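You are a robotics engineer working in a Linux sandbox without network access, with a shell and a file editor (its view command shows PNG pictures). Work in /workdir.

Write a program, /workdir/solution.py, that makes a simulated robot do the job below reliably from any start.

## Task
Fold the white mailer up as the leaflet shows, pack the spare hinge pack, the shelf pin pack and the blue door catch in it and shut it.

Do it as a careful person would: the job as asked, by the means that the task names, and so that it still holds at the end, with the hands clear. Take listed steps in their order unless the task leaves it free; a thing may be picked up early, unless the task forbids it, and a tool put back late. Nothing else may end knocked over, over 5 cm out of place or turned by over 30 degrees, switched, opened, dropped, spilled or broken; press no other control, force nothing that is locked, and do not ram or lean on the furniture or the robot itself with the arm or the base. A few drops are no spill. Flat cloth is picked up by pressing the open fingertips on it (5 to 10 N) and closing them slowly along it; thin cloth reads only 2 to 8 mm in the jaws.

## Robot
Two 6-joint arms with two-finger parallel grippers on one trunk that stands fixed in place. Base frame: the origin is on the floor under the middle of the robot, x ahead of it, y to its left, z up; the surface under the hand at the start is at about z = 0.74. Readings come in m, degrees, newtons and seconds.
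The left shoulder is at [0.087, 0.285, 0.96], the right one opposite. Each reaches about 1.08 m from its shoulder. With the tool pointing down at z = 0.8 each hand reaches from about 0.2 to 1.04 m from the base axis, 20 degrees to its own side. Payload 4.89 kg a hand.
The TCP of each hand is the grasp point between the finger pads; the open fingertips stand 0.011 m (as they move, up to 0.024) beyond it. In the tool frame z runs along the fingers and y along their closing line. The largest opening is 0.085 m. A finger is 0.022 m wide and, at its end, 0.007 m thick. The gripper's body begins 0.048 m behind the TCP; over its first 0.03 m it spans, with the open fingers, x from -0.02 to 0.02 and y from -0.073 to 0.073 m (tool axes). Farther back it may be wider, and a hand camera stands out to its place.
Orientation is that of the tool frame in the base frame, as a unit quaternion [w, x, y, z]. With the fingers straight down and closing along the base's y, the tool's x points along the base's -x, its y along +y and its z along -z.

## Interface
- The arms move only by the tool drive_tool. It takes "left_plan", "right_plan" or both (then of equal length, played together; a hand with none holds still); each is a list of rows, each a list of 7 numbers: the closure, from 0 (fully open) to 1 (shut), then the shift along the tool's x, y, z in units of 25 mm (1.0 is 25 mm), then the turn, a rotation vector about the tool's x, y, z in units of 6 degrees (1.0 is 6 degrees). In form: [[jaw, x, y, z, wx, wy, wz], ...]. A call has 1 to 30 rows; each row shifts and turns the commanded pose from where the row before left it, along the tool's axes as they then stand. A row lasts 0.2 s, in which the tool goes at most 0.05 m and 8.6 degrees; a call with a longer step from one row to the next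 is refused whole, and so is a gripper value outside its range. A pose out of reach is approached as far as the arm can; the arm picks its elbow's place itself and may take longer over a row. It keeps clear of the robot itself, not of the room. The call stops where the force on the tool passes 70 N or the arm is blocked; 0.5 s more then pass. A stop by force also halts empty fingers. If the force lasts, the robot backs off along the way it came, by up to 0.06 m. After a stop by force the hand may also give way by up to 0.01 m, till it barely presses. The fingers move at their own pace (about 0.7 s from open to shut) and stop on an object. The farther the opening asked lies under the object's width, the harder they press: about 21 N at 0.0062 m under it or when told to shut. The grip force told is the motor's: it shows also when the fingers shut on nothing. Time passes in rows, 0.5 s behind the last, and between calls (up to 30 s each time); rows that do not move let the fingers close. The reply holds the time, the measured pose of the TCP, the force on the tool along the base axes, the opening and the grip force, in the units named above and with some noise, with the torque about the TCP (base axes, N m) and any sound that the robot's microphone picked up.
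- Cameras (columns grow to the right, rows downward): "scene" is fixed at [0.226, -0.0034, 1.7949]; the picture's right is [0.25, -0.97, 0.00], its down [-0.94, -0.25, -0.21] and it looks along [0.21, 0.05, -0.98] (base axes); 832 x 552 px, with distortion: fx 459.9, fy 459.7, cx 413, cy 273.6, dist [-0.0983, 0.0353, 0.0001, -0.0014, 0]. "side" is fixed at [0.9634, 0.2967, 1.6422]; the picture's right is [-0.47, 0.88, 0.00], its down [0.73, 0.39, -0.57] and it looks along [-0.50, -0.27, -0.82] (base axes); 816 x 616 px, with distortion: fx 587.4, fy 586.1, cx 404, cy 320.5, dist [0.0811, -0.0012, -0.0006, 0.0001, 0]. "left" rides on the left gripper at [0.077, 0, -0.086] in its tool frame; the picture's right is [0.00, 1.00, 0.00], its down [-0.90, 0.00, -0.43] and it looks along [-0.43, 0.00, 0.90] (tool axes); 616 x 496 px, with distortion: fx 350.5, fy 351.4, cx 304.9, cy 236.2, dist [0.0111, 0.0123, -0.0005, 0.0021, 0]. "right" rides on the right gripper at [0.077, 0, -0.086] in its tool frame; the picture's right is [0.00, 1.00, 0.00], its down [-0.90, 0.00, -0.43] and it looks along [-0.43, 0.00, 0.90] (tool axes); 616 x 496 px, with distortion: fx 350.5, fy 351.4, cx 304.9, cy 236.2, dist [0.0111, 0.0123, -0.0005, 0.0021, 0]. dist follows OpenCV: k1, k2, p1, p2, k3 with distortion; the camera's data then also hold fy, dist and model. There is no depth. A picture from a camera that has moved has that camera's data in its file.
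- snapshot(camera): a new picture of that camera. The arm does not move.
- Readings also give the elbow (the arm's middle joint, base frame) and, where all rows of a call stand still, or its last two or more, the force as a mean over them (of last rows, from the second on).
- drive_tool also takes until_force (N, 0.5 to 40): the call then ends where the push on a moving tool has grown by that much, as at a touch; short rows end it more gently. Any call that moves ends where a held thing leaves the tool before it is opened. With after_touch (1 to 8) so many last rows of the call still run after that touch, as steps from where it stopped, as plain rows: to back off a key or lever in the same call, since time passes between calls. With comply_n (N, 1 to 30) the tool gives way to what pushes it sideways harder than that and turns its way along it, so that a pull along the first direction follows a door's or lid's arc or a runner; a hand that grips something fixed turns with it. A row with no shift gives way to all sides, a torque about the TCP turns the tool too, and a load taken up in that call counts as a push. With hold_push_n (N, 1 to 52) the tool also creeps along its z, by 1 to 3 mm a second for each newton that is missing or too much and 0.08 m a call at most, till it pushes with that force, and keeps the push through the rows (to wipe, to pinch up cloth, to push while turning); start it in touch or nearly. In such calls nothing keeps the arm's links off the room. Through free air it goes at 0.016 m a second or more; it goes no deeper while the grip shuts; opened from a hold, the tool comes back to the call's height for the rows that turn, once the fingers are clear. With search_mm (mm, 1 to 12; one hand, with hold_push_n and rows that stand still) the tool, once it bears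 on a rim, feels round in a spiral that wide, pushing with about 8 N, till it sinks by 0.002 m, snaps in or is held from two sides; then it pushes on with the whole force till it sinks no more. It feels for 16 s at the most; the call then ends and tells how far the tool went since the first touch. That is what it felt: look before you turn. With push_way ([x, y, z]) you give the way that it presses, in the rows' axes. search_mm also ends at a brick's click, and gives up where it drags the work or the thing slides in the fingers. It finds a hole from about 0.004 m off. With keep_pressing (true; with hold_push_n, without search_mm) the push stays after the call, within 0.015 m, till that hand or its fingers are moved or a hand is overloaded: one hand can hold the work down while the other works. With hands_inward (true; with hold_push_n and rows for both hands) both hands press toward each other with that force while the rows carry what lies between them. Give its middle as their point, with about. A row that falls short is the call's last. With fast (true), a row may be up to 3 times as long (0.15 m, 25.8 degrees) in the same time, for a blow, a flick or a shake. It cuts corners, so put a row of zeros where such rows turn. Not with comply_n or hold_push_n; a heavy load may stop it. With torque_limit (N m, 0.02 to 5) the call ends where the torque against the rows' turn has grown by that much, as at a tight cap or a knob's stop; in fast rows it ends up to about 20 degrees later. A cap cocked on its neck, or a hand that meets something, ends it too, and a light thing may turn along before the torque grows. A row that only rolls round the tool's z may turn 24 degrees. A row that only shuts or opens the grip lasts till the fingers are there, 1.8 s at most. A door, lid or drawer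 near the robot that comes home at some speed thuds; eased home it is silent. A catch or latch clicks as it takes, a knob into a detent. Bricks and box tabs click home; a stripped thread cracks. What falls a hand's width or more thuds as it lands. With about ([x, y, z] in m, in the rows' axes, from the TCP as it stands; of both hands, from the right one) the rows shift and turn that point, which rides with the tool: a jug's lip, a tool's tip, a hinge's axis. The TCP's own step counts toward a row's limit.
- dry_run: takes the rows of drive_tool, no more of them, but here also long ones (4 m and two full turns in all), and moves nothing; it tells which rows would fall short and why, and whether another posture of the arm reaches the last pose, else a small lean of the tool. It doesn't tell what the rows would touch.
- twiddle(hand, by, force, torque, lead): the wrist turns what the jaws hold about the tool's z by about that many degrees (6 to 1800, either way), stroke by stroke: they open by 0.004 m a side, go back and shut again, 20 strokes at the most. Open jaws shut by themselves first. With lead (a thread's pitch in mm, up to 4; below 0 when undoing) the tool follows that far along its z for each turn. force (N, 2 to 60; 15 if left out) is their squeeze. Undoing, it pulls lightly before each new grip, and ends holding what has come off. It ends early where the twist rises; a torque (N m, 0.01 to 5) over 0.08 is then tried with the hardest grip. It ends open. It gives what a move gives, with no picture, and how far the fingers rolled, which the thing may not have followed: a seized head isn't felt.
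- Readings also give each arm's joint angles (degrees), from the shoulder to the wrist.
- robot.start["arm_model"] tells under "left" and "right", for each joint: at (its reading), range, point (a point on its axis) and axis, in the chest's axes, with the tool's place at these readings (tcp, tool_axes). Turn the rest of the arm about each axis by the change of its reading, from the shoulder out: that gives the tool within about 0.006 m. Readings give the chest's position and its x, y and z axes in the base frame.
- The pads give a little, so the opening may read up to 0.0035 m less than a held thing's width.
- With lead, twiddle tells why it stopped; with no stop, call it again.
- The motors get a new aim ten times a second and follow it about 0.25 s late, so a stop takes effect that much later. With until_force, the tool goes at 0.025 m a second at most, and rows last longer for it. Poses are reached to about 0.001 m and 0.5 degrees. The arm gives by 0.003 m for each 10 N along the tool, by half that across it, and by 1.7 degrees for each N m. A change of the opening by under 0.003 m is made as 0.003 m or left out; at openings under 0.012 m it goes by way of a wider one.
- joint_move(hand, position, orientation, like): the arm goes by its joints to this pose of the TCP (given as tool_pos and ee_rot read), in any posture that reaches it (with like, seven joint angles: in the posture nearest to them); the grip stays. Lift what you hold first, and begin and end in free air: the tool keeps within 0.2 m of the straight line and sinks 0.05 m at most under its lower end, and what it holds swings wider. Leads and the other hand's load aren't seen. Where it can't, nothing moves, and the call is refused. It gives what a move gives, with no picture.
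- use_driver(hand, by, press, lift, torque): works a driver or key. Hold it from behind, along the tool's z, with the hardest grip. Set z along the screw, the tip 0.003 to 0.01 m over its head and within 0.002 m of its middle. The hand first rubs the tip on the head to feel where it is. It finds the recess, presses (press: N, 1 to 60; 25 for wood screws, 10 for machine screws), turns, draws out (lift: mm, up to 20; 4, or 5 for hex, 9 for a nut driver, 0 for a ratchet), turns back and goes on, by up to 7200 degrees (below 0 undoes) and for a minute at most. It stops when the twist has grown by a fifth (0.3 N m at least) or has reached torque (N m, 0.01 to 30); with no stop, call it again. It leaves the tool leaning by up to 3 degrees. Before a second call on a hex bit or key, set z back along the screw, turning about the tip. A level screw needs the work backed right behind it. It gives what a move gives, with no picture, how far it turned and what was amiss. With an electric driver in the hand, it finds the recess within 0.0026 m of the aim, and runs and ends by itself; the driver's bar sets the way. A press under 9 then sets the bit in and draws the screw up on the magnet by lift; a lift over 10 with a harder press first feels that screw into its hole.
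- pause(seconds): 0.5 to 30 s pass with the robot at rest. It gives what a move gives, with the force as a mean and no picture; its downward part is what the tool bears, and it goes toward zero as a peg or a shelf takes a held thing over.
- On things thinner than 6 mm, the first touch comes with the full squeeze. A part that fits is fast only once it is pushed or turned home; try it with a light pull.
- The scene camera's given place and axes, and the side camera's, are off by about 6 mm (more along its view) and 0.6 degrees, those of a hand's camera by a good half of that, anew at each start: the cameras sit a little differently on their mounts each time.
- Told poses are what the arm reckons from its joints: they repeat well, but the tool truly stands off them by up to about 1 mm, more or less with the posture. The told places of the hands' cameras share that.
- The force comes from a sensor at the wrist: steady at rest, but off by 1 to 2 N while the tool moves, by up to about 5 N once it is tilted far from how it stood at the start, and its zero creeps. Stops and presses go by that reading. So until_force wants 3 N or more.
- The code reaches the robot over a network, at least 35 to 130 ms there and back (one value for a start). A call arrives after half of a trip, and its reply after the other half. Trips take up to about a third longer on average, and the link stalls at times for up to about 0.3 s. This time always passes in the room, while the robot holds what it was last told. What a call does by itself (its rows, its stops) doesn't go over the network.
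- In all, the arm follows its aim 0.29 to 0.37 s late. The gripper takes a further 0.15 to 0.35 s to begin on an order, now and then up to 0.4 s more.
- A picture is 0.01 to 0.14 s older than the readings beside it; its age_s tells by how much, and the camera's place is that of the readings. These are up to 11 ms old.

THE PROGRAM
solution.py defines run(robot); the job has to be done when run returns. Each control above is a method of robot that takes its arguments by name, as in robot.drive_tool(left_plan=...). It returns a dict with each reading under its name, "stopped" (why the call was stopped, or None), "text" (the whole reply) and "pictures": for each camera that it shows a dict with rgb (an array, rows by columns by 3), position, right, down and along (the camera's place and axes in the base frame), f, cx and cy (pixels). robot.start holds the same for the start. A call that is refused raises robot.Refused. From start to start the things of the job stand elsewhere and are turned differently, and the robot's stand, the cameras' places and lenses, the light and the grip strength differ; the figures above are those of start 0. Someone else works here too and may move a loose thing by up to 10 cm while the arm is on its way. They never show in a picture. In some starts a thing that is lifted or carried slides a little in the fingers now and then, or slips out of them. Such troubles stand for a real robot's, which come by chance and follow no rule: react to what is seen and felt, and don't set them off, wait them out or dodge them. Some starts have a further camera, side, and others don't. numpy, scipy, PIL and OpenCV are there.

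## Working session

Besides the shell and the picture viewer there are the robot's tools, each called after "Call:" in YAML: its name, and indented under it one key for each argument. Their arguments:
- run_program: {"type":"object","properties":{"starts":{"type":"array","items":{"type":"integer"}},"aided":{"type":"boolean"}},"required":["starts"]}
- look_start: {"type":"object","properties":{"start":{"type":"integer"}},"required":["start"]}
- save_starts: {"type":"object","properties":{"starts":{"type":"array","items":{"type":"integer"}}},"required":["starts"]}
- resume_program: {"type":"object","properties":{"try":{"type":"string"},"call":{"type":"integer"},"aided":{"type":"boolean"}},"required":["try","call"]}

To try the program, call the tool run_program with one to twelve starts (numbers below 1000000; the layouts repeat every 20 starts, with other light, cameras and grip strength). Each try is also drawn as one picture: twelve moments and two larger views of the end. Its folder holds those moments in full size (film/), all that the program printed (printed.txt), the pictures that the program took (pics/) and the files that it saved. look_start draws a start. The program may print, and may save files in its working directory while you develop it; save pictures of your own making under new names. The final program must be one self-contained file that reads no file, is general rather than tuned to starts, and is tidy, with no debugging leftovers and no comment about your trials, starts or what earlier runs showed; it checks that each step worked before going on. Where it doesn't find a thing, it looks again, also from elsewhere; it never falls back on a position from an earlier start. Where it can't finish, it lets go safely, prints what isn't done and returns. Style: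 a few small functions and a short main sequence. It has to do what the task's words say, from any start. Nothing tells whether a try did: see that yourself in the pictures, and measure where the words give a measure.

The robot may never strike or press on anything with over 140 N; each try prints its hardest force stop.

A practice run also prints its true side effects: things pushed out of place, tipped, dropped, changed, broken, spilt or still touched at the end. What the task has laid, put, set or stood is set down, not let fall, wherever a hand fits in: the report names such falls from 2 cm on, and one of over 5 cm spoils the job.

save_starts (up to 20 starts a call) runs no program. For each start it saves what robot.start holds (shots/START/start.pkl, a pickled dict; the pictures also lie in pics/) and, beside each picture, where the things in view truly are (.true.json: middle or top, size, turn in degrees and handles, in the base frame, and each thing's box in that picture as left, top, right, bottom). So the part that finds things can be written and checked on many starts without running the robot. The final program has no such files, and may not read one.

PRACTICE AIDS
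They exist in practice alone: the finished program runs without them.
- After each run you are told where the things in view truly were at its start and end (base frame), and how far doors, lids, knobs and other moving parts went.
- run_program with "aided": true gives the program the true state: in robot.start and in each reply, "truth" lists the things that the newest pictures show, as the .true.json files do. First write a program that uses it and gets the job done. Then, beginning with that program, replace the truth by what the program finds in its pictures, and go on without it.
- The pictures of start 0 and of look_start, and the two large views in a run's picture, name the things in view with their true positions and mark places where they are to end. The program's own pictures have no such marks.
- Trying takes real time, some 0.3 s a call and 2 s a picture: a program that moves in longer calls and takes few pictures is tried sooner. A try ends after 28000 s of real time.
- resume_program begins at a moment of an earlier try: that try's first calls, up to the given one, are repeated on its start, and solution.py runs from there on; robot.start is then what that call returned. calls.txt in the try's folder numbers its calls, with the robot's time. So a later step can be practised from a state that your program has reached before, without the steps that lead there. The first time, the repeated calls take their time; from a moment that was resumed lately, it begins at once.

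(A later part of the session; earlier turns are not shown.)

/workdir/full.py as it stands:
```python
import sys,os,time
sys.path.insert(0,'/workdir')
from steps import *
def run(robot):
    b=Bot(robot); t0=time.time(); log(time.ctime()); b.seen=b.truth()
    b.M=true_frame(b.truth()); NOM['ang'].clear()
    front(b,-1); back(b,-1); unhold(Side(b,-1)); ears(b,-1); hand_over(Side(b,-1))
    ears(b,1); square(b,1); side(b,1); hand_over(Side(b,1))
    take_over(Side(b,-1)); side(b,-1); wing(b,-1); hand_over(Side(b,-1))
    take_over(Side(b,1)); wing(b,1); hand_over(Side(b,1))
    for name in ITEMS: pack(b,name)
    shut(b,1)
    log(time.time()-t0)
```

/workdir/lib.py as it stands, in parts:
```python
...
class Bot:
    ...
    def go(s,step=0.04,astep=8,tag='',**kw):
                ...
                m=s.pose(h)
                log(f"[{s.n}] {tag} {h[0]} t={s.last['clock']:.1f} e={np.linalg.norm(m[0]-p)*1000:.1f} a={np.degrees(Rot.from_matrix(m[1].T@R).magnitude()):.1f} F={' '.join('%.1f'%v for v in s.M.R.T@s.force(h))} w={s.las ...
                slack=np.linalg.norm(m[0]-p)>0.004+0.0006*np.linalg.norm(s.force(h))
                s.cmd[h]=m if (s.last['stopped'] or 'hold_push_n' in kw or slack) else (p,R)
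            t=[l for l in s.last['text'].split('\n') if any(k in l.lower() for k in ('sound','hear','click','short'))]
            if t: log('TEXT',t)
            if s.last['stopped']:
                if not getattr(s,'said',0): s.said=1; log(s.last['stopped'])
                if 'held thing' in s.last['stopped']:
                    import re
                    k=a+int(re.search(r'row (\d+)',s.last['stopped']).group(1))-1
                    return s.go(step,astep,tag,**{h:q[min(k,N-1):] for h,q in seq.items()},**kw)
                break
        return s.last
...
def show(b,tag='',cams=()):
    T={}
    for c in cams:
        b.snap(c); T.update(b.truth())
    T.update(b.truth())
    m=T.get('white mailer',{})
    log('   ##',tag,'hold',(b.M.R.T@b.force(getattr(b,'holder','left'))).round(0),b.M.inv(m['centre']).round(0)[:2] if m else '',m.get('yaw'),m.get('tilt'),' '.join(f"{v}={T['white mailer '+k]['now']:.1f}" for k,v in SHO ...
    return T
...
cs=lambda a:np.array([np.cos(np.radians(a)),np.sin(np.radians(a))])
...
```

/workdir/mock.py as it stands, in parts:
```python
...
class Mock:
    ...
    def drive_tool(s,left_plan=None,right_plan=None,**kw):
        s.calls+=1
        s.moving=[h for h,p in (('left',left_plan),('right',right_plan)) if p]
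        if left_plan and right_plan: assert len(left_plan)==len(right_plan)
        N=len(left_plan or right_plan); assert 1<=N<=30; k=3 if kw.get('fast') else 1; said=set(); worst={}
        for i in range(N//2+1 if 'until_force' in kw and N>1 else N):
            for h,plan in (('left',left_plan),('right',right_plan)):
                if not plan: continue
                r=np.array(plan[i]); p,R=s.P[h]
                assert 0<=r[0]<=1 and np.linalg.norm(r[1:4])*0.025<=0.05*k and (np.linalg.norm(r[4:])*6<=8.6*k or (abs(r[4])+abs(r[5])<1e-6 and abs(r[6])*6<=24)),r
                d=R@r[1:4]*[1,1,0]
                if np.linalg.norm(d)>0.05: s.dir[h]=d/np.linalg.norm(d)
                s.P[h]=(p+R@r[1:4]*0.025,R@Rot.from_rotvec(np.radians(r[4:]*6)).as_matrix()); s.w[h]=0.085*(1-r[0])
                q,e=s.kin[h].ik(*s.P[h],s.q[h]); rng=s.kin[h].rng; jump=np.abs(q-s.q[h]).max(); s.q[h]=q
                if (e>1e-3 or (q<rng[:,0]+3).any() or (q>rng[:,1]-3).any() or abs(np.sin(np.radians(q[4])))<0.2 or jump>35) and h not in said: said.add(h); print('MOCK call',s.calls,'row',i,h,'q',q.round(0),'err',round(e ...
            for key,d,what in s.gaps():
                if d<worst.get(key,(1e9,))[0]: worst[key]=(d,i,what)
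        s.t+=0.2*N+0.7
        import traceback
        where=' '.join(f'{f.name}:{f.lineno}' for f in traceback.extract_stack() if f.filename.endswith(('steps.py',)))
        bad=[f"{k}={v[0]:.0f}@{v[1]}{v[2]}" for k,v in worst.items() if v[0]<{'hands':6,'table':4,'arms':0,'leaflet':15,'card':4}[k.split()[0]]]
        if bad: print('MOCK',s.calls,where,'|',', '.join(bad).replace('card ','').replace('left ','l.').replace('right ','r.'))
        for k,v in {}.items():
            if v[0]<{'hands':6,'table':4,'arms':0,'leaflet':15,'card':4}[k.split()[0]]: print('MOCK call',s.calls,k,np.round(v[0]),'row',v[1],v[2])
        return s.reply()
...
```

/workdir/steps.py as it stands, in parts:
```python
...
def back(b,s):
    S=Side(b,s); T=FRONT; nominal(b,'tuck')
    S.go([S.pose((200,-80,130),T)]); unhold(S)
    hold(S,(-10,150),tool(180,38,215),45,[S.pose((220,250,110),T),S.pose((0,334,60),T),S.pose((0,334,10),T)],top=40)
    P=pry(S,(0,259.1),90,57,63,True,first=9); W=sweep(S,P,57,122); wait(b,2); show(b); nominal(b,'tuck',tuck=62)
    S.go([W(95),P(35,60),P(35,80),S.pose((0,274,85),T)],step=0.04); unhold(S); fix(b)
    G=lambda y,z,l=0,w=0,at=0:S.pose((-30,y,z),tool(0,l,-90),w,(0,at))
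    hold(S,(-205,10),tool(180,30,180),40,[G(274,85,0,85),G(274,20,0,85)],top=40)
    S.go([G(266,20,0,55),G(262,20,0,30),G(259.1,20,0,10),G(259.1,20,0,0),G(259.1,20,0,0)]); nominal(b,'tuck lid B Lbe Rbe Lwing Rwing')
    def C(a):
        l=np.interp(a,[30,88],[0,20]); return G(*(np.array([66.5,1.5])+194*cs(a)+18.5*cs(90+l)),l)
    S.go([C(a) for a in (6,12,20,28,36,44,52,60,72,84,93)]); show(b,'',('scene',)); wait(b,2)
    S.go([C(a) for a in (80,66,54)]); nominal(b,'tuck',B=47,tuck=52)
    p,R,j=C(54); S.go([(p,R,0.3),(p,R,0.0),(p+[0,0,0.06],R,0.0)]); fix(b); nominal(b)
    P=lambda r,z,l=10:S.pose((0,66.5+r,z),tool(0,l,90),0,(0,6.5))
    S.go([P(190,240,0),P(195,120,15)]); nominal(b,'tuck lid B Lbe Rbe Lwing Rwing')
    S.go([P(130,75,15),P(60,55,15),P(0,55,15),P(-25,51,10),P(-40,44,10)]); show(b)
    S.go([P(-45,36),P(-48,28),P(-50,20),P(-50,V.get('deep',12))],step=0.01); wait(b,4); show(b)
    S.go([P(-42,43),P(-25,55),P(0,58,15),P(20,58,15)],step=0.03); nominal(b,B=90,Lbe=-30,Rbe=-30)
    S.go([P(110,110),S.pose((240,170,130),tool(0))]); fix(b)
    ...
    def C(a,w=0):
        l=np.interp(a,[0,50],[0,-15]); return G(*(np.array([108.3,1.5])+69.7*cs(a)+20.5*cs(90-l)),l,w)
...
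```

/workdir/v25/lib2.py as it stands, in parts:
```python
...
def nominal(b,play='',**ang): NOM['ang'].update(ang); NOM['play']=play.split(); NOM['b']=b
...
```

```bash
cd /workdir && ./lq 030_start8 14 75; echo ------; ./lq 030_start13 14 75
```

```text
 # [ 4 2 44] [1 0] -82 0 F=158.6 Lfe=-70.0 Rfe=-70.0
[11] l t=22.2 e=1.1 F=-0.2 0.4 -0.4 w=0 
[12] l t=23.2 e=0.7 F=0.1 0.6 0.3 w=0 
 # [ 4 2 44] [1 0] -82 0 F=90.3 Lfe=-36.7 Rfe=-36.7
[14] l t=24.7 e=0.9 F=0.4 0.7 -0.1 w=0 
[15] r t=25.8 e=19.4 F=0.6 0.1 -0.5 w=0 
[16] l t=29.6 e=2.9 F=-0.9 -2.6 5.6 w=0 
[16] r t=29.6 e=0.9 F=0.1 1.4 0.7 w=0 
[17] r t=30.5 e=2.5 F=-0.1 0.6 5.7 w=0 
[18] r t=31.5 e=1.8 F=1.1 -4.4 25.9 w=0 
[19] l t=33.1 e=8.3 F=1.7 24.7 -0.1 w=0 
N 25.1 z 2 shift -0.6 c 8.4
[20] l t=35.6 e=4.9 F=-0.4 7.5 4.6 w=0 
[21] l t=37 e=1.5 F=-0.1 0.5 -0.5 w=0 
 # [ 2 -8 43] [ 1 -0] -82 0 tuck=28.7
[22] l t=39.8 e=2.4 F=0.3 3.7 1.5 w=0 
 # [ 2 -8 43] [ 1 -0] -82 0 tuck=119.6
[24] l t=44.2 e=2.1 F=0.1 0.9 -0.5 w=0 
[25] r t=45.2 e=23.1 F=-0.3 1.2 0.3 w=0 
 # [-0 1 0] [1 1] -82 0 tuck=65.9
[27] l t=49.7 e=0.9 F=0.3 0.5 0.5 w=85 
[27] r t=49.7 e=0.7 F=0.4 0.4 0.9 w=0 
[28] r t=50.6 e=3.7 F=0.6 -0.6 7.5 w=0 
[29] r t=51.6 e=3.2 F=-1.3 -7.8 33.8 w=0 
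[30] l t=53.9 e=1 F=-0.5 3.4 0.2 w=3 
[31] l t=56.7 e=2.3 F=-0 2 -1.5 w=3 
 # [-1 -9 39] [-0 0] -82 0 B=88.1 lid=7.9 tuck=14.6 Row=-1.5 Riw=0.9
[34] l t=61.1 e=1.6 F=0.2 1.2 -0.5 w=3 
[35] l t=64.2 e=0.7 F=0.4 0.2 -0.1 w=85 
 # [-2 -9 40] [-0 0] -82 0 B=40.5 lid=0.7 tuck=43.1
[37] l t=66.2 e=1.3 F=0.3 -0.3 0 w=0 
[38] l t=67.7 e=129.6 F=-0.3 0.6 0.8 w=0 STOP stopped in row 6 (left hand): the force on the tool passed its limit a
stopped in row 6 (left hand): the force on the tool passed its limit at 70 N (the readings are from after the stop); the commanded pose is now the mea
 # [ 1 -1 4] [ 27 -81] -68 0 B=12.2 lid=28.4 tuck=71.0 Rbe=0.9
[39] l t=71.8 e=1 F=-0.4 2.9 2 w=0 
 # [1 1 1] [ 141 -209] -44 3 B=5.2 lid=32.5 tuck=77.0
[41] l t=78.8 e=1.5 F=-0.1 -0.3 -0.6 w=0 
[42] l t=82.1 e=1.9 F=-0.7 0.4 -0.1 w=0 
 # [1 1 1] [ 142 -209] -44 0 F=88.7 B=14.0 lid=21.3 tuck=49.2
[44] r t=83.2 e=5.1 F=0.8 0.2 -0.1 w=0 
[45] l t=87.8 e=112.3 F=0.6 -0.4 -0.5 w=0 
[45] r t=87.8 e=132.7 F=0.6 0.1 0.3 w=0 
TEXT ["left hand out of reach, approached as far as the arm can: row 14 (row 14: the arm would meet the robot's body; short by 0.017 m and 6 degrees)"
[46] r t=91.4 e=3.7 F=3.1 -2.7 9.3 w=0 
[47] r t=92.5 e=3.4 F=2.5 -6.8 24.3 w=0 
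[48] l t=93.3 e=217.5 F=0.1 -0.3 -0.8 w=0 
TEXT ["left hand out of reach, approached as far as the arm can: row 1 (row 1: the arm would meet the robot's body; short by 0.024 m and 4 degrees)"]
 # [ 2 -6 24] [-1 1] -44 0 Low=-1.4
[51] l t=98.8 e=0.6 F=0.6 -0 -0.3 w=0 
[52] l t=101.6 e=1 F=0.5 0.3 -0.4 w=0 
 # [ 2 -3 24] [0 2] -44 0 
[53] l t=103.3 e=0.4 F=0.1 0.1 0 w=0 
[54] l t=106.3 e=1.1 F=-1.2 2.4 -0.8 w=0 
 # [ 2 -3 24] [-1 3] -44 0 F=81.9 Lfe=172.0
[56] l t=110.1 e=1.6 F=0.4 0.2 -0.2 w=0 
[57] l t=111.2 e=0.5 F=0.5 0.2 -0.6 w=0 
 # [ 2 -3 23] [-1 3] -44 0 Lfe=96.8
[59] r t=112.3 e=8.6 F=0.4 0.2 0.3 w=0 
[60] l t=115.1 e=0.5 F=0.9 -0.4 -0.5 w=0 
[60] r t=115.1 e=0.5 F=-0.2 -0.1 -0.1 w=0 
[61] l t=119 e=0.9 F=-0.1 0.5 0.5 w=0 
[61] r t=119 e=0.8 F=1.2 -0.7 0.8 w=0 
------
 # [ 3 2 44] [0 1] -78 0 F=158.1 Lfe=-68.4 Rfe=-68.4
[11] l t=21.6 e=1.2 F=-0.3 0.2 -0.2 w=0 
[12] l t=23.5 e=0.6 F=-0.2 -0.2 -0.3 w=0 
 # [ 3 2 44] [0 1] -78 0 F=90.0 Lfe=-35.8 Rfe=-35.8
[14] l t=25.1 e=1 F=0 -0.4 -0.2 w=0 
[15] r t=26.2 e=16.2 F=-0.2 0.5 -0.1 w=0 
[16] l t=30.9 e=0.7 F=-0.1 -0.2 0.3 w=0 
[16] r t=30.9 e=0.9 F=0.7 0.1 0.4 w=0 
[17] r t=31.7 e=2.3 F=0.9 1.3 4.6 w=0 
[18] r t=32.8 e=1.4 F=0.6 -3.3 29.1 w=0 
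[19] l t=34.4 e=9.3 F=2.8 24.4 -0.1 w=0 
N 24.7 z 3.6 shift -0.3 c 8.7
[20] l t=36.9 e=3.8 F=-1 5.5 2.5 w=0 
[21] l t=39 e=1.2 F=-0.1 -0.5 0.2 w=0 
 # [ -0 -10 46] [1 0] -78 0 tuck=30.2
[22] l t=41.8 e=1.8 F=-0.3 4.1 0.5 w=0 
 # [ -0 -10 46] [1 0] -78 0 tuck=120.5
[24] l t=46.1 e=1.3 F=-0.3 -0 0 w=0 
[25] r t=47.1 e=20 F=0.9 0.3 0.1 w=0 
 # [1 0 0] [1 0] -78 0 tuck=66.5
[27] l t=51.5 e=0.9 F=-0.1 -0.2 0.4 w=85 
[27] r t=51.5 e=0.7 F=0.5 0.9 0.4 w=0 
[28] r t=52.3 e=3.4 F=-0.8 -0.8 9.1 w=0 
[29] r t=53.4 e=3 F=-3.2 -7.1 36.9 w=0 
[30] l t=55.6 e=1.4 F=0.9 2.7 0.2 w=3 
[31] l t=58.5 e=1.5 F=-0 1.8 -1.1 w=3 
 # [-3 -8 40] [-0 -0] -78 0 B=87.7 lid=8.0 tuck=14.8
[34] l t=62.8 e=1.2 F=-0.3 -0 0.6 w=3 
[35] l t=65.9 e=0.7 F=-0.1 -0.4 -0.3 w=85 
 # [-4 -7 40] [-0 -0] -78 0 B=40.5 lid=0.7 tuck=43.6
[37] l t=67.8 e=0.8 F=-0.3 -0.4 0.7 w=0 
[38] l t=69.7 e=87.7 F=-0.4 1.4 2.4 w=0 STOP stopped in row 7 (left hand): the force on the tool passed its limit a
stopped in row 7 (left hand): the force on the tool passed its limit at 76 N (the readings are from after the stop); the commanded pose is now the mea
 # [2 1 5] [ 28 -70] -61 0 B=26.8 lid=50.8 tuck=50.3 Lbe=0.9 Rbe=1.1
[39] l t=73 e=1.2 F=-1.6 1.7 3.9 w=0 
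 # [2 0 6] [ 44 -101] -53 0 B=41.6 lid=74.6 tuck=49.2
[41] l t=80.1 e=1.2 F=0.2 -0.1 0.1 w=0 
[42] l t=83.3 e=2.2 F=0.2 -0.4 0.1 w=0 
 # [ 1 -0 6] [ 44 -103] -52 0 F=88.4 B=20.5 lid=37.5
[44] r t=84.5 e=4.5 F=0.2 0.3 -0.1 w=0 
[45] l t=88 e=115 F=-0.7 -0.4 -0.4 w=0 
[45] r t=88 e=132.4 F=0.5 -0 0.2 w=0 
TEXT ["left hand out of reach, approached as far as the arm can: row 10 (row 10: the arm would meet the robot's body; short by 0.019 m and 7 degrees)"
[46] r t=91.6 e=3.9 F=2.4 -3.5 8.4 w=0 
[47] r t=92.8 e=3.6 F=2.4 -6.9 22.4 w=0 
[48] l t=93.7 e=217.1 F=-0.8 -0.2 -0.3 w=0 
TEXT ["left hand out of reach, approached as far as the arm can: row 1 (row 1: the arm would meet the robot's body; short by 0.023 m and 4 degrees)"]
 # [ 2 -7 24] [-1 1] -52 0 
[51] l t=99.3 e=1 F=-0.6 -0.1 -0.4 w=0 
[52] l t=102.2 e=1.5 F=-0.2 0.4 -0.5 w=0 
 # [ 2 -7 24] [-1 1] -52 0 
[53] l t=103.9 e=1.5 F=-0.9 -0 0.4 w=0 
[54] l t=107 e=1.3 F=-0.6 1.2 0 w=0 
 # [ 2 -7 24] [-1 1] -52 0 F=81.9 Lfe=171.4
[56] l t=110.8 e=1.2 F=-0.1 0.2 -0.1 w=0 
[57] l t=111.9 e=1.9 F=-0.2 -0.2 -0.3 w=0 
 # [ 2 -7 24] [-1 1] -52 0 Lfe=96.3
[59] r t=113 e=8.8 F=0.5 0.2 -0.4 w=0 
[60] l t=115.9 e=1.5 F=-0.4 -0.2 -0.1 w=0 
[60] r t=115.9 e=0.8 F=-0.6 0.1 -0.4 w=0 
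[61] l t=119.7 e=0.8 F=-0.4 -0.2 0.3 w=0 
[61] r t=119.7 e=1.4 F=0.4 0.7 0.6 w=0 
```

View /workdir/runs/030_start13/film.png

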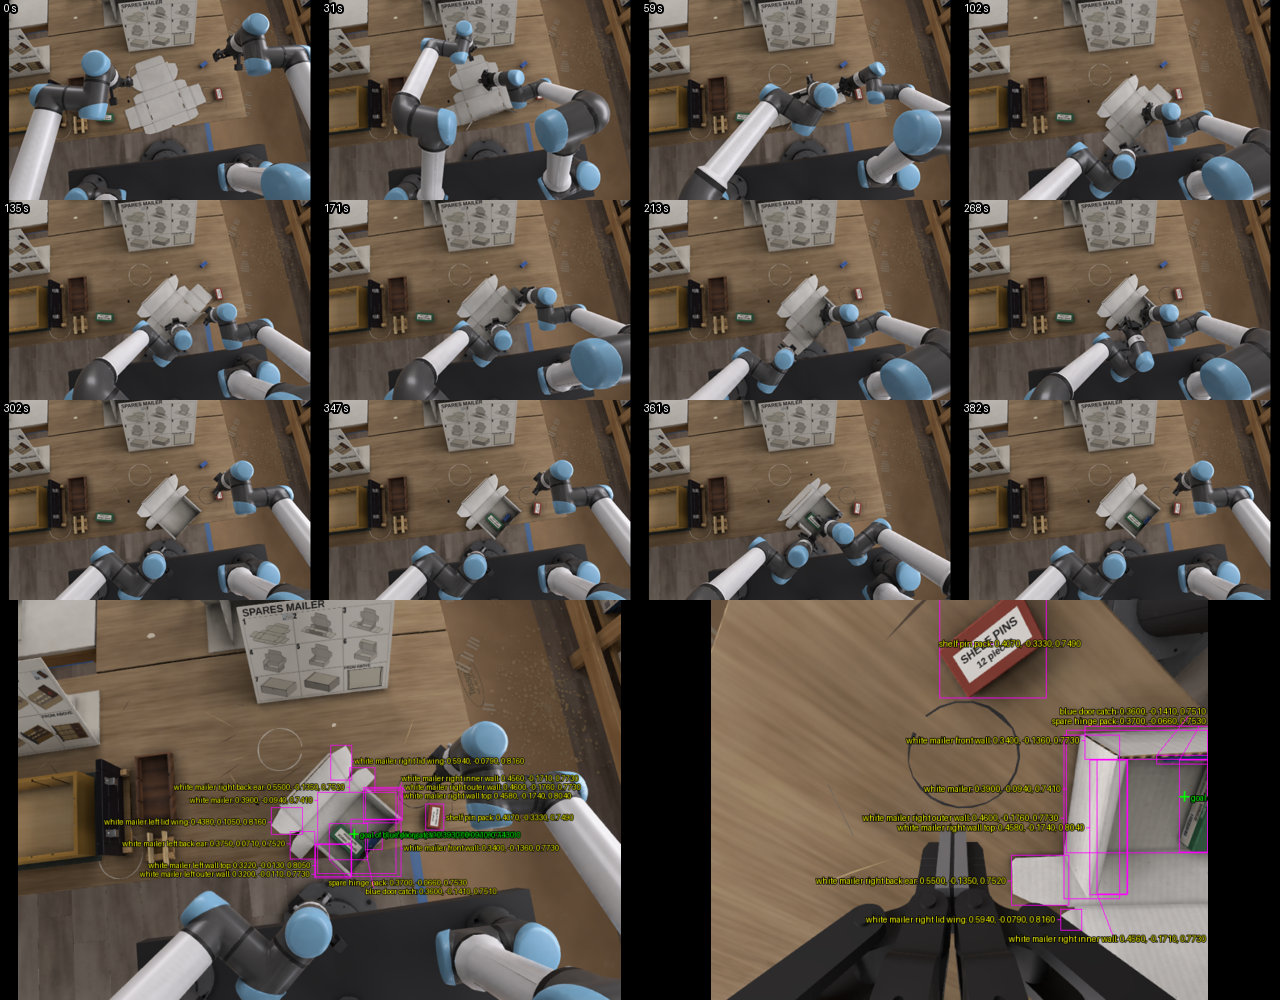

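```bash
cd /workdir && ./lq 030_start13 92 225 | cut -c1-110 | grep -v "e=[01]\.[0-9] F=-\?[01]\(\.[0-9]\)\? -\?[01]\(\.[0-9]\)\? -\?[01]\(\.[0-9]\)\? w=0"
```

```text
 # [-3 2 24] [0 1] -52 0 
 # [-3 1 24] [0 1] -52 0 
[80] l t=155.3 e=0.5 F=-6 1.7 38.6 w=0 
[81] r t=157 e=9.1 F=23.1 -2.3 0 w=0 
N 23.1 z -0.2 shift -0.5 c 9.5
[82] r t=159.5 e=5.8 F=8 -2.8 11.1 w=0 
 # [-8 1 42] [1 0] -52 0 Riw=25.1
[84] r t=163.6 e=1.9 F=2 0.3 1.1 w=0 
 # [-7 2 41] [1 0] -52 0 Row=3.7 Rwt=10.1 Riw=134.0
[86] r t=171.2 e=0.6 F=0.2 -0 0.3 w=60 
 # [-7 1 41] [1 0] -52 0 Row=0.9 Rwt=1.3 Riw=75.4
[88] r t=173.2 e=1 F=-0.3 -0.2 -0.3 w=3 
[89] r t=176.3 e=1.7 F=1.7 -0.4 -7.1 w=3 
 # [-7 2 41] [-0 -0] -52 0 Row=86.8 Rwt=-2.2 Riw=20.4
[90] r t=180.2 e=1.2 F=0.5 0.1 0.6 w=85 
 # [-7 2 41] [-0 -0] -52 0 Row=41.6 Riw=58.3
[91] r t=181.8 e=1.8 F=5.6 1 -2.8 w=85 
 # [-7 2 42] [-0 -0] -52 0 Row=90.5
[93] r t=185 e=1.2 F=0.6 -1.1 1.9 w=47 
 # [-6 2 41] [-0 -0] -52 0 Row=89.4 Rwt=7.8 Riw=119.0
[94] r t=189.2 e=0.9 F=3.4 2.9 0.3 w=9 
 # [-6 2 40] [-0 -0] -52 0 Rfe=90.0 Row=90.5 Rwt=56.2 Riw=123.2
[95] r t=192 e=7.1 F=-1.1 -3.8 19 w=9 
 # [-5 2 40] [ 1 -1] -52 0 Rwt=70.7 Riw=109.4
[96] r t=193.5 e=13.6 F=2.5 -1.6 40.7 w=10 
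TEXT ['heard: click, click']
 # [-5 2 40] [ 1 -1] -52 0 Rwt=82.2 Riw=98.2
[97] r t=197.2 e=1.7 F=0.5 -0.7 0.3 w=28 
 # [-6 2 41] [ 1 -1] -52 0 Row=89.6 Rwt=92.3 Riw=87.1
[98] r t=200.3 e=1.2 F=-0 -0.2 -0.2 w=31 
 # [-6 2 41] [ 1 -1] -52 0 
[101] l t=201.6 e=17.1 F=-0.6 -0.1 -0.5 w=0 
[102] l t=204.2 e=1 F=-0.2 -0.1 0.1 w=0 
[102] r t=204.2 e=2 F=-0.1 -0.4 -0.2 w=0 
[104] r t=207.9 e=3.7 F=0.3 -1.1 8.1 w=0 
[105] r t=209 e=3.4 F=0.7 -5.8 23.4 w=0 
[107] r t=213.8 e=0.1 F=-1.7 -8.6 41.5 w=0 
[108] l t=215.4 e=6.3 F=-19.1 -0 -0.2 w=0 
N 18.7 z -1.4 shift -3.2 c 6.8
[109] l t=217.9 e=4.6 F=-7.8 0.7 9.9 w=0 
 # [ 5 -8 40] [-1 1] -51 0 Liw=24.8
[111] l t=222.2 e=1 F=-2.6 -0 1.8 w=0 
 # [ 5 -7 40] [-1 1] -51 0 Low=3.7 Lwt=10.1 Liw=133.9
[113] l t=229.8 e=1 F=-0.3 0.2 0.9 w=61 
 # [ 2 -6 40] [-1 1] -51 0 Low=0.8 Lwt=1.2 Liw=75.5
[115] l t=231.8 e=1.1 F=-2.2 -1.7 0 w=3 
[116] l t=234.8 e=0.9 F=-2.4 2.1 -0.4 w=3 
 # [ 3 -6 39] [-0 0] -51 0 Low=86.3 Lwt=-2.3 Liw=21.4
[117] l t=238.8 e=1.6 F=-1.2 -0.7 -0.8 w=85 
 # [ 3 -5 39] [-0 0] -51 0 Low=41.6 Liw=57.2
[118] l t=240.5 e=1.4 F=-5 1.1 -1.5 w=85 
 # [ 3 -5 39] [-0 0] -51 0 Low=90.6
[120] l t=243.6 e=1.8 F=-0.7 0.2 1.9 w=46 
 # [ 3 -6 40] [-0 0] -51 0 Lwt=8.0 Liw=119.3
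[121] l t=246.1 e=2.2 F=1.4 -1.3 0.9 w=10 
 # [ 3 -5 39] [-0 0] -51 0 Lfe=90.1 Lwt=50.1 Liw=126.8
[122] l t=248.9 e=7.2 F=-1.9 -1.1 18.7 w=9 
 # [ 3 -5 39] [-0 0] -51 0 Lwt=70.8 Liw=109.3
[123] l t=250.4 e=13.8 F=-10.2 1.8 39.8 w=10 
TEXT ['heard: click, click']
 # [ 4 -4 38] [-0 0] -51 0 Lwt=80.5 Liw=99.8
[124] l t=252.9 e=1.1 F=-0.4 0.2 -0.2 w=28 
 # [ 3 -5 39] [-0 0] -51 0 Low=89.6 Lwt=88.8 Liw=90.5
[125] l t=256 e=0.4 F=-0.1 -0 0.2 w=31 
 # [ 3 -6 39] [-0 0] -51 0 
[128] l t=259.2 e=149.1 F=-0.4 -0.8 -0.4 w=0 
TEXT ["left hand out of reach, approached as far as the arm can: row 12 (row 12: the arm would meet the robot'
 # [ 3 -6 39] [ 0 -0] -51 0 
 # [ 3 -5 39] [ 0 -0] -51 0 
 # [ 4 -5 38] [ 0 -0] -51 0 
[136] r t=271.8 e=13.7 F=0.2 -0 -0.4 w=0 
[139] l t=280 e=3.9 F=-2.4 0.4 8.3 w=0 
[140] l t=281.1 e=3.6 F=-7.2 1.4 24.4 w=0 
 # [-7 2 24] [ 0 -0] -51 0 
 # [-7 1 24] [ 0 -0] -51 0 
 # [-7 1 25] [ 0 -0] -51 0 
[149] l t=297.8 e=10 F=-0.5 -0.3 -0.8 w=0 
 # [ 0 -0 0] [-0 0] -51 0 
[152] l t=305.6 e=1.1 F=-0.3 -0.1 0.6 w=78 
[153] l t=308.2 e=1.1 F=-0.1 -0.1 0.1 w=49 
[154] l t=313.1 e=0.9 F=-0.3 -0.4 -0.3 w=49 
[155] l t=314.6 e=2.4 F=-0 0.3 0.9 w=49 STOP stopped in row 1 (left hand): the force on the tool changed by as
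[156] l t=316 e=0.9 F=-0.2 -0.2 0.5 w=57 
 # [-0 0 0] [0 0] -51 0 
[159] r t=321.6 e=0.9 F=-0.3 -0.3 0.3 w=71 
[160] r t=323.7 e=1 F=0.1 -0.6 0.2 w=35 
[161] r t=327.7 e=1.6 F=0 -0.3 0.3 w=35 
[162] r t=328.8 e=1.4 F=0.1 0.3 0.8 w=35 
[163] r t=330.2 e=1.5 F=0.2 -0.1 0 w=49 
 # [-0 -0 0] [0 0] -51 0 
[166] r t=335.2 e=0.8 F=0.3 0.1 0.4 w=78 
[167] r t=337.9 e=0.7 F=0.5 -0 0.1 w=50 
[168] r t=341.9 e=1.4 F=-0 -0.6 -0.1 w=50 
[169] r t=343.2 e=3.2 F=0.1 0.1 0.4 w=50 STOP stopped in row 1 (right hand): the force on the tool changed by 
[170] r t=344.5 e=0.1 F=0.1 -0.1 0.2 w=57 
 # [-0 -0 0] [0 0] -52 0 
[173] r t=352.1 e=1.1 F=-0.6 -0.1 -0.6 w=71 
[174] l t=353.2 e=3.7 F=-2.9 -3.9 8.9 w=0 
[175] l t=354.2 e=6.7 F=-7.3 -7.5 16 w=0 
[-102.2  -39.    58.6]
[176] r t=356.7 e=1.5 F=0 0 2.9 w=38 
 # [-16 -17 34] [4 6] -52 18 B=19.1 tuck=104.8 Lfe=90.9 Low=90.5
[178] r t=358.6 e=1.8 F=-0 -0.5 2.2 w=46 
 # [-19 -19 34] [4 6] -53 20 lid=74.0 tuck=98.1
[180] r t=361 e=0.9 F=0.2 -0.4 0.2 w=59 
 # [-21 -23 33] [3 5] -53 21 
[183] r t=362.6 e=0.6 F=-0.3 -0.3 -0.7 w=79 
 # [-21 -24 33] [3 5] -53 22 
[184] l t=363.7 e=19.5 F=-1.1 -0.6 -0.4 w=0 
```

```bash
cd /workdir && python3 - <<'P'
s=open('steps.py').read()
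s=s.replace("l=np.interp(a,[30,88],[0,20]); return G(","l=np.interp(a,[20,98],[0,30]); return G(")
s=s.replace("(6,12,20,28,36,44,52,60,72,84,93)","(6,12,20,28,36,44,52,60,72,84,92,100)")
s=s.replace("S.go([C(a) for a in (80,66,54)]); nominal(b,'tuck',B=47,tuck=52)","S.go([C(a) for a in (86,72,56)]); nominal(b,'tuck',B=48,tuck=48)")
s=s.replace("p,R,j=C(54)","p,R,j=C(56)")
s=s.replace("S.go([P(190,240,0),P(195,120,15)]); nominal","S.go([P(185,235,0),P(185,130,15),P(172,98,22)]); nominal")
s=s.replace("S.go([P(130,75,15),P(60,55,15),P(0,55,15),P(-25,51,10),P(-40,44,10)]); show(b)","S.go([P(*(178*cs(a)),22) for a in (36,46,56,66,76)]+[P(22,100,20),P(0,55,15),P(-25,51,10),P(-40,44,10)],step=0.035); show(b)")
open('steps.py','w').write(s)
s=open('lib.py').read()
s=s.replace("                if 'held thing' in","                if 'passed its limit' in s.last['stopped'] and getattr(s,'strict',1): raise SystemExit\n                if 'held thing' in")
open('lib.py','w').write(s)
P
PROG=/workdir/full.py timeout 500 python3 mock.py 8 | grep  "back\|call"
```

```text
start 8 ok; calls 195 time 352
```

Call:
run_program:
  starts: [13,14,8]
  aided: true

```text
start 13: the program ran to its end; ended at 316 s after 154 calls; force stops 1, the hardest at 70 N; side effects: spare hinge pack is still touched; picture: runs/031_start13/film.png
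truly, at the start (base frame, m): white mailer middle [0.463, -0.03, 0.741], turned -77.0 degrees; spare hinge pack middle [0.442, 0.337, 0.75], turned 79.0 degrees; white mailer inside top [0.467, -0.029, 0.743], turned -77.0 degrees; shelf pin pack middle [0.493, -0.359, 0.749], turned -178.0 degrees; blue door catch middle [0.691, -0.301, 0.748], turned 123.0 degrees; white mailer right inner wall middle [0.509, -0.234, 0.741], turned to 0.0 degrees (shut 90.0, open 0.0); white mailer left back ear middle [0.527, 0.123, 0.741], turned to 0.0 degrees (shut 90.0, open 0.0); white mailer right wall top middle [0.501, -0.2, 0.741], turned to 0.0 degrees (shut 90.0, open 0.0); white mailer left lid wing middle [0.627, 0.131, 0.741], turned to 0.0 degrees (shut 90.0, open 0.0); white mailer left inner wall middle [0.417, 0.174, 0.741], turned to 0.0 degrees (shut 90.0, open 0.0); white mailer left wall top middle [0.424, 0.141, 0.741], turned to 0.0 degrees (shut 90.0, open 0.0); white mailer left outer wall middle [0.432, 0.107, 0.741], turned to 0.0 degrees (shut 90.0, open 0.0); white mailer right back ear middle [0.587, -0.14, 0.741], turned to 0.0 degrees (shut 90.0, open 0.0); white mailer right outer wall middle [0.493, -0.166, 0.741], turned to 0.0 degrees (shut 90.0, open 0.0); white mailer right lid wing middle [0.68, -0.104, 0.741], turned to 0.0 degrees (shut 90.0, open 0.0); white mailer back wall middle [0.558, -0.008, 0.741], turned to -0.0 degrees (shut 90.0, open 0.0)
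truly, at the end (base frame, m): white mailer middle [0.482, -0.058, 0.742], turned -82.0 degrees; spare hinge pack middle [0.467, 0.001, 0.768], turned 12.0 degrees; white mailer inside top [0.486, -0.057, 0.743], turned -82.0 degrees; shelf pin pack middle [0.493, -0.359, 0.749], turned -178.0 degrees; blue door catch middle [0.691, -0.301, 0.748], turned 123.0 degrees; white mailer left front ear middle [0.432, 0.042, 0.772], turned to 89.6 degrees (shut 90.0, open 0.0); white mailer left inner wall middle [0.469, 0.043, 0.773], turned to 85.1 degrees (shut 90.0, open 0.0); white mailer left wall top middle [0.469, 0.046, 0.804], turned to 94.9 degrees (shut 90.0, open 0.0); white mailer left outer wall middle [0.468, 0.05, 0.773], turned to 89.6 degrees (shut 90.0, open 0.0); white mailer front wall middle [0.417, -0.067, 0.773], turned to 90.3 degrees (shut 90.0, open 0.0); white mailer left back ear middle [0.505, 0.051, 0.772], turned to 89.6 degrees (shut 90.0, open 0.0); white mailer back wall middle [0.549, -0.049, 0.773], turned to 89.3 degrees (shut 90.0, open 0.0); white mailer left lid wing middle [0.515, 0.043, 0.872], turned to 93.6 degrees (shut 90.0, open 0.0); white mailer right lid wing middle [0.54, -0.146, 0.872], turned to 94.8 degrees (shut 90.0, open 0.0); white mailer lid middle [0.55, -0.049, 0.869], turned to -0.6 degrees (shut 90.0, open 0.0); white mailer right wall top middle [0.496, -0.162, 0.805], turned to 89.4 degrees (shut 90.0, open 0.0)
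truly, parts that move: white mailer right inner wall turns from 90 (shut) to 0 (open) degrees: 0 at the start, 0 to 134 on the way, 89.9 at the end; white mailer left back ear turns from 90 (shut) to 0 (open) degrees: 0 at the start, -56.7 to 164.5 on the way, 89.6 at the end; white mailer right wall top turns from 90 (shut) to 0 (open) degrees: 0 at the start, -2.2 to 89.5 on the way, 89.4 at the end; white mailer left lid wing turns from 90 (shut) to 0 (open) degrees: 0 at the start, 0 to 166.2 on the way, 93.6 at the end; white mailer left inner wall turns from 90 (shut) to 0 (open) degrees: 0 at the start, 0 to 134.5 on the way, 85.1 at the end; white mailer left wall top turns from 90 (shut) to 0 (open) degrees: 0 at the start, -2.3 to 94.9 on the way, 94.9 at the end; white mailer left outer wall turns from 90 (shut) to 0 (open) degrees: 0 at the start, 0 to 90.5 on the way, 89.6 at the end; white mailer right back ear turns from 90 (shut) to 0 (open) degrees: 0 at the start, -56.7 to 162.9 on the way, 89.6 at the end

start 14: the program ran to its end; ended at 406 s after 193 calls; force stops 0; side effects: none; picture: runs/031_start14/film.png
truly, at the start (base frame, m): white mailer middle [0.484, -0.082, 0.741], turned -55.0 degrees; spare hinge pack middle [0.742, 0.2, 0.75], turned -158.0 degrees; white mailer inside top [0.487, -0.079, 0.743], turned -55.0 degrees; shelf pin pack middle [0.48, -0.384, 0.749], turned 0.0 degrees; blue door catch middle [0.638, -0.451, 0.748], turned 40.0 degrees; white mailer left lid wing middle [0.575, 0.129, 0.741], turned to 0.0 degrees (shut 90.0, open 0.0); white mailer left back ear middle [0.486, 0.084, 0.741], turned to 0.0 degrees (shut 90.0, open 0.0); white mailer lid middle [0.643, 0.03, 0.741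], turned to 0.0 degrees (shut 90.0, open 0.0); white mailer back wall middle [0.564, -0.025, 0.741], turned to 0.0 degrees (shut 90.0, open 0.0); white mailer left outer wall middle [0.403, 0.033, 0.742], turned to -0.0 degrees (shut 90.0, open 0.0); white mailer tuck flap middle [0.719, 0.083, 0.741], turned to -0.0 degrees (shut 90.0, open 0.0); white mailer left wall top middle [0.383, 0.062, 0.742], turned to 0.0 degrees (shut 90.0, open 0.0); white mailer left inner wall middle [0.364, 0.09, 0.742], turned to 0.0 degrees (shut 90.0, open 0.0); white mailer right inner wall middle [0.603, -0.253, 0.741], turned to 0.0 degrees (shut 90.0, open 0.0); white mailer right lid wing middle [0.713, -0.068, 0.741], turned to 0.0 degrees (shut 90.0, open 0.0); white mailer right wall top middle [0.584, -0.225, 0.741], turned to 0.0 degrees (shut 90.0, open 0.0)
truly, at the end (base frame, m): white mailer middle [0.496, -0.092, 0.741], turned -60.0 degrees; white mailer inside top [0.5, -0.09, 0.743], turned -60.0 degrees; white mailer left wall top middle [0.444, -0.001, 0.805], turned to 87.4 degrees (shut 90.0, open 0.0); white mailer right wall top middle [0.549, -0.183, 0.804], turned to 93.0 degrees (shut 90.0, open 0.0); white mailer left front ear middle [0.412, -0.02, 0.772], turned to 89.7 degrees (shut 90.0, open 0.0); white mailer right front ear middle [0.517, -0.202, 0.772], turned to 89.6 degrees (shut 90.0, open 0.0); white mailer left outer wall middle [0.442, 0.002, 0.773], turned to 89.6 degrees (shut 90.0, open 0.0); white mailer right outer wall middle [0.551, -0.186, 0.773], turned to 89.6 degrees (shut 90.0, open 0.0); white mailer left inner wall middle [0.446, -0.004, 0.774], turned to 91.9 degrees (shut 90.0, open 0.0); white mailer right inner wall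 middle [0.547, -0.18, 0.773], turned to 86.3 degrees (shut 90.0, open 0.0); white mailer left lid wing middle [0.449, -0.01, 0.779], turned to 95.0 degrees (shut 90.0, open 0.0); white mailer right lid wing middle [0.543, -0.175, 0.779], turned to 94.5 degrees (shut 90.0, open 0.0); white mailer lid middle [0.497, -0.092, 0.802], turned to 90.8 degrees (shut 90.0, open 0.0); white mailer front wall middle [0.438, -0.126, 0.773], turned to 89.2 degrees (shut 90.0, open 0.0); white mailer tuck flap middle [0.441, -0.124, 0.772], turned to 88.8 degrees (shut 90.0, open 0.0); white mailer back wall middle [0.553, -0.059, 0.773], turned to 91.2 degrees (shut 90.0, open 0.0)
truly, parts that move: white mailer left lid wing turns from 90 (shut) to 0 (open) degrees: 0 at the start, 0 to 168.4 on the way, 95 at the end; white mailer left back ear turns from 90 (shut) to 0 (open) degrees: 0 at the start, -65.4 to 164.8 on the way, 89.9 at the end; white mailer lid turns from 90 (shut) to 0 (open) degrees: 0 at the start, -6.8 to 90.8 on the way, 90.8 at the end; white mailer back wall turns from 90 (shut) to 0 (open) degrees: 0 at the start, 0 to 159.4 on the way, 91.2 at the end; white mailer left outer wall turns from 90 (shut) to 0 (open) degrees: -0 at the start, -0 to 90.6 on the way, 89.6 at the end; white mailer tuck flap turns from 90 (shut) to 0 (open) degrees: -0 at the start, -0 to 121.8 on the way, 88.8 at the end; white mailer left wall top turns from 90 (shut) to 0 (open) degrees: 0 at the start, -2.3 to 87.7 on the way, 87.4 at the end; white mailer left inner wall turns from 90 (shut) to 0 (open) degrees: 0 at the start, 0 to 134.3 on the way, 91.9 at the end

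start 8: the program ran to its end; ended at 315 s after 156 calls; force stops 1, the hardest at 70 N; side effects: spare hinge pack is still touched; picture: runs/031_start8/film.png
truly, at the start (base frame, m): white mailer middle [0.555, 0.065, 0.741], turned -82.0 degrees; spare hinge pack middle [0.664, 0.339, 0.75], turned -170.0 degrees; white mailer inside top [0.559, 0.065, 0.743], turned -82.0 degrees; shelf pin pack middle [0.472, -0.231, 0.749], turned -13.0 degrees; blue door catch middle [0.579, -0.315, 0.748], turned -114.0 degrees; white mailer left back ear middle [0.631, 0.212, 0.741], turned to 0.0 degrees (shut 90.0, open 0.0); white mailer left lid wing middle [0.732, 0.212, 0.741], turned to 0.0 degrees (shut 90.0, open 0.0); white mailer left inner wall middle [0.525, 0.272, 0.741], turned to 0.0 degrees (shut 90.0, open 0.0); white mailer left wall top middle [0.53, 0.238, 0.741], turned to 0.0 degrees (shut 90.0, open 0.0); white mailer left outer wall middle [0.535, 0.203, 0.741], turned to 0.0 degrees (shut 90.0, open 0.0); white mailer right inner wall middle [0.586, -0.142, 0.741], turned to 0.0 degrees (shut 90.0, open 0.0); white mailer right wall top middle [0.581, -0.108, 0.741], turned to 0.0 degrees (shut 90.0, open 0.0); white mailer back wall middle [0.652, 0.079, 0.741], turned to -0.0 degrees (shut 90.0, open 0.0); white mailer right outer wall middle [0.576, -0.074, 0.741], turned to 0.0 degrees (shut 90.0, open 0.0); white mailer right back ear middle [0.671, -0.055, 0.741], turned to 0.0 degrees (shut 90.0, open 0.0); white mailer lid middle [0.748, 0.093, 0.741], turned to -0.0 degrees (shut 90.0, open 0.0)
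truly, at the end (base frame, m): white mailer middle [0.57, 0.04, 0.742], turned -84.0 degrees; spare hinge pack middle [0.562, 0.093, 0.769], turned -172.0 degrees; white mailer inside top [0.574, 0.04, 0.743], turned -84.0 degrees; shelf pin pack middle [0.472, -0.231, 0.749], turned -13.0 degrees; blue door catch middle [0.579, -0.315, 0.748], turned -114.0 degrees; white mailer left front ear middle [0.523, 0.141, 0.771], turned to 89.6 degrees (shut 90.0, open 0.0); white mailer left inner wall middle [0.56, 0.141, 0.773], turned to 85.3 degrees (shut 90.0, open 0.0); white mailer left wall top middle [0.559, 0.144, 0.804], turned to 94.9 degrees (shut 90.0, open 0.0); white mailer left outer wall middle [0.559, 0.148, 0.773], turned to 89.6 degrees (shut 90.0, open 0.0); white mailer front wall middle [0.504, 0.033, 0.773], turned to 90.6 degrees (shut 90.0, open 0.0); white mailer left back ear middle [0.596, 0.148, 0.772], turned to 89.6 degrees (shut 90.0, open 0.0); white mailer back wall middle [0.637, 0.047, 0.773], turned to 89.3 degrees (shut 90.0, open 0.0); white mailer left lid wing middle [0.606, 0.139, 0.872], turned to 94.4 degrees (shut 90.0, open 0.0); white mailer lid middle [0.639, 0.047, 0.869], turned to -0.9 degrees (shut 90.0, open 0.0); white mailer right lid wing middle [0.625, -0.05, 0.872], turned to 94.4 degrees (shut 90.0, open 0.0); white mailer right wall top middle [0.581, -0.065, 0.804], turned to 91.7 degrees (shut 90.0, open 0.0)
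truly, parts that move: white mailer left back ear turns from 90 (shut) to 0 (open) degrees: 0 at the start, -54.6 to 164.6 on the way, 89.6 at the end; white mailer left lid wing turns from 90 (shut) to 0 (open) degrees: 0 at the start, 0 to 168.2 on the way, 94.4 at the end; white mailer left inner wall turns from 90 (shut) to 0 (open) degrees: 0 at the start, 0 to 134.3 on the way, 85.3 at the end; white mailer left wall top turns from 90 (shut) to 0 (open) degrees: 0 at the start, -2.2 to 94.9 on the way, 94.9 at the end; white mailer left outer wall turns from 90 (shut) to 0 (open) degrees: 0 at the start, 0 to 90.5 on the way, 89.6 at the end; white mailer right inner wall turns from 90 (shut) to 0 (open) degrees: 0 at the start, 0 to 134.5 on the way, 87.6 at the end; white mailer right wall top turns from 90 (shut) to 0 (open) degrees: 0 at the start, -2.2 to 91.8 on the way, 91.7 at the end; white mailer back wall turns from 90 (shut) to 0 (open) degrees: -0 at the start, -0 to 156.1 on the way, 89.3 at the end
```

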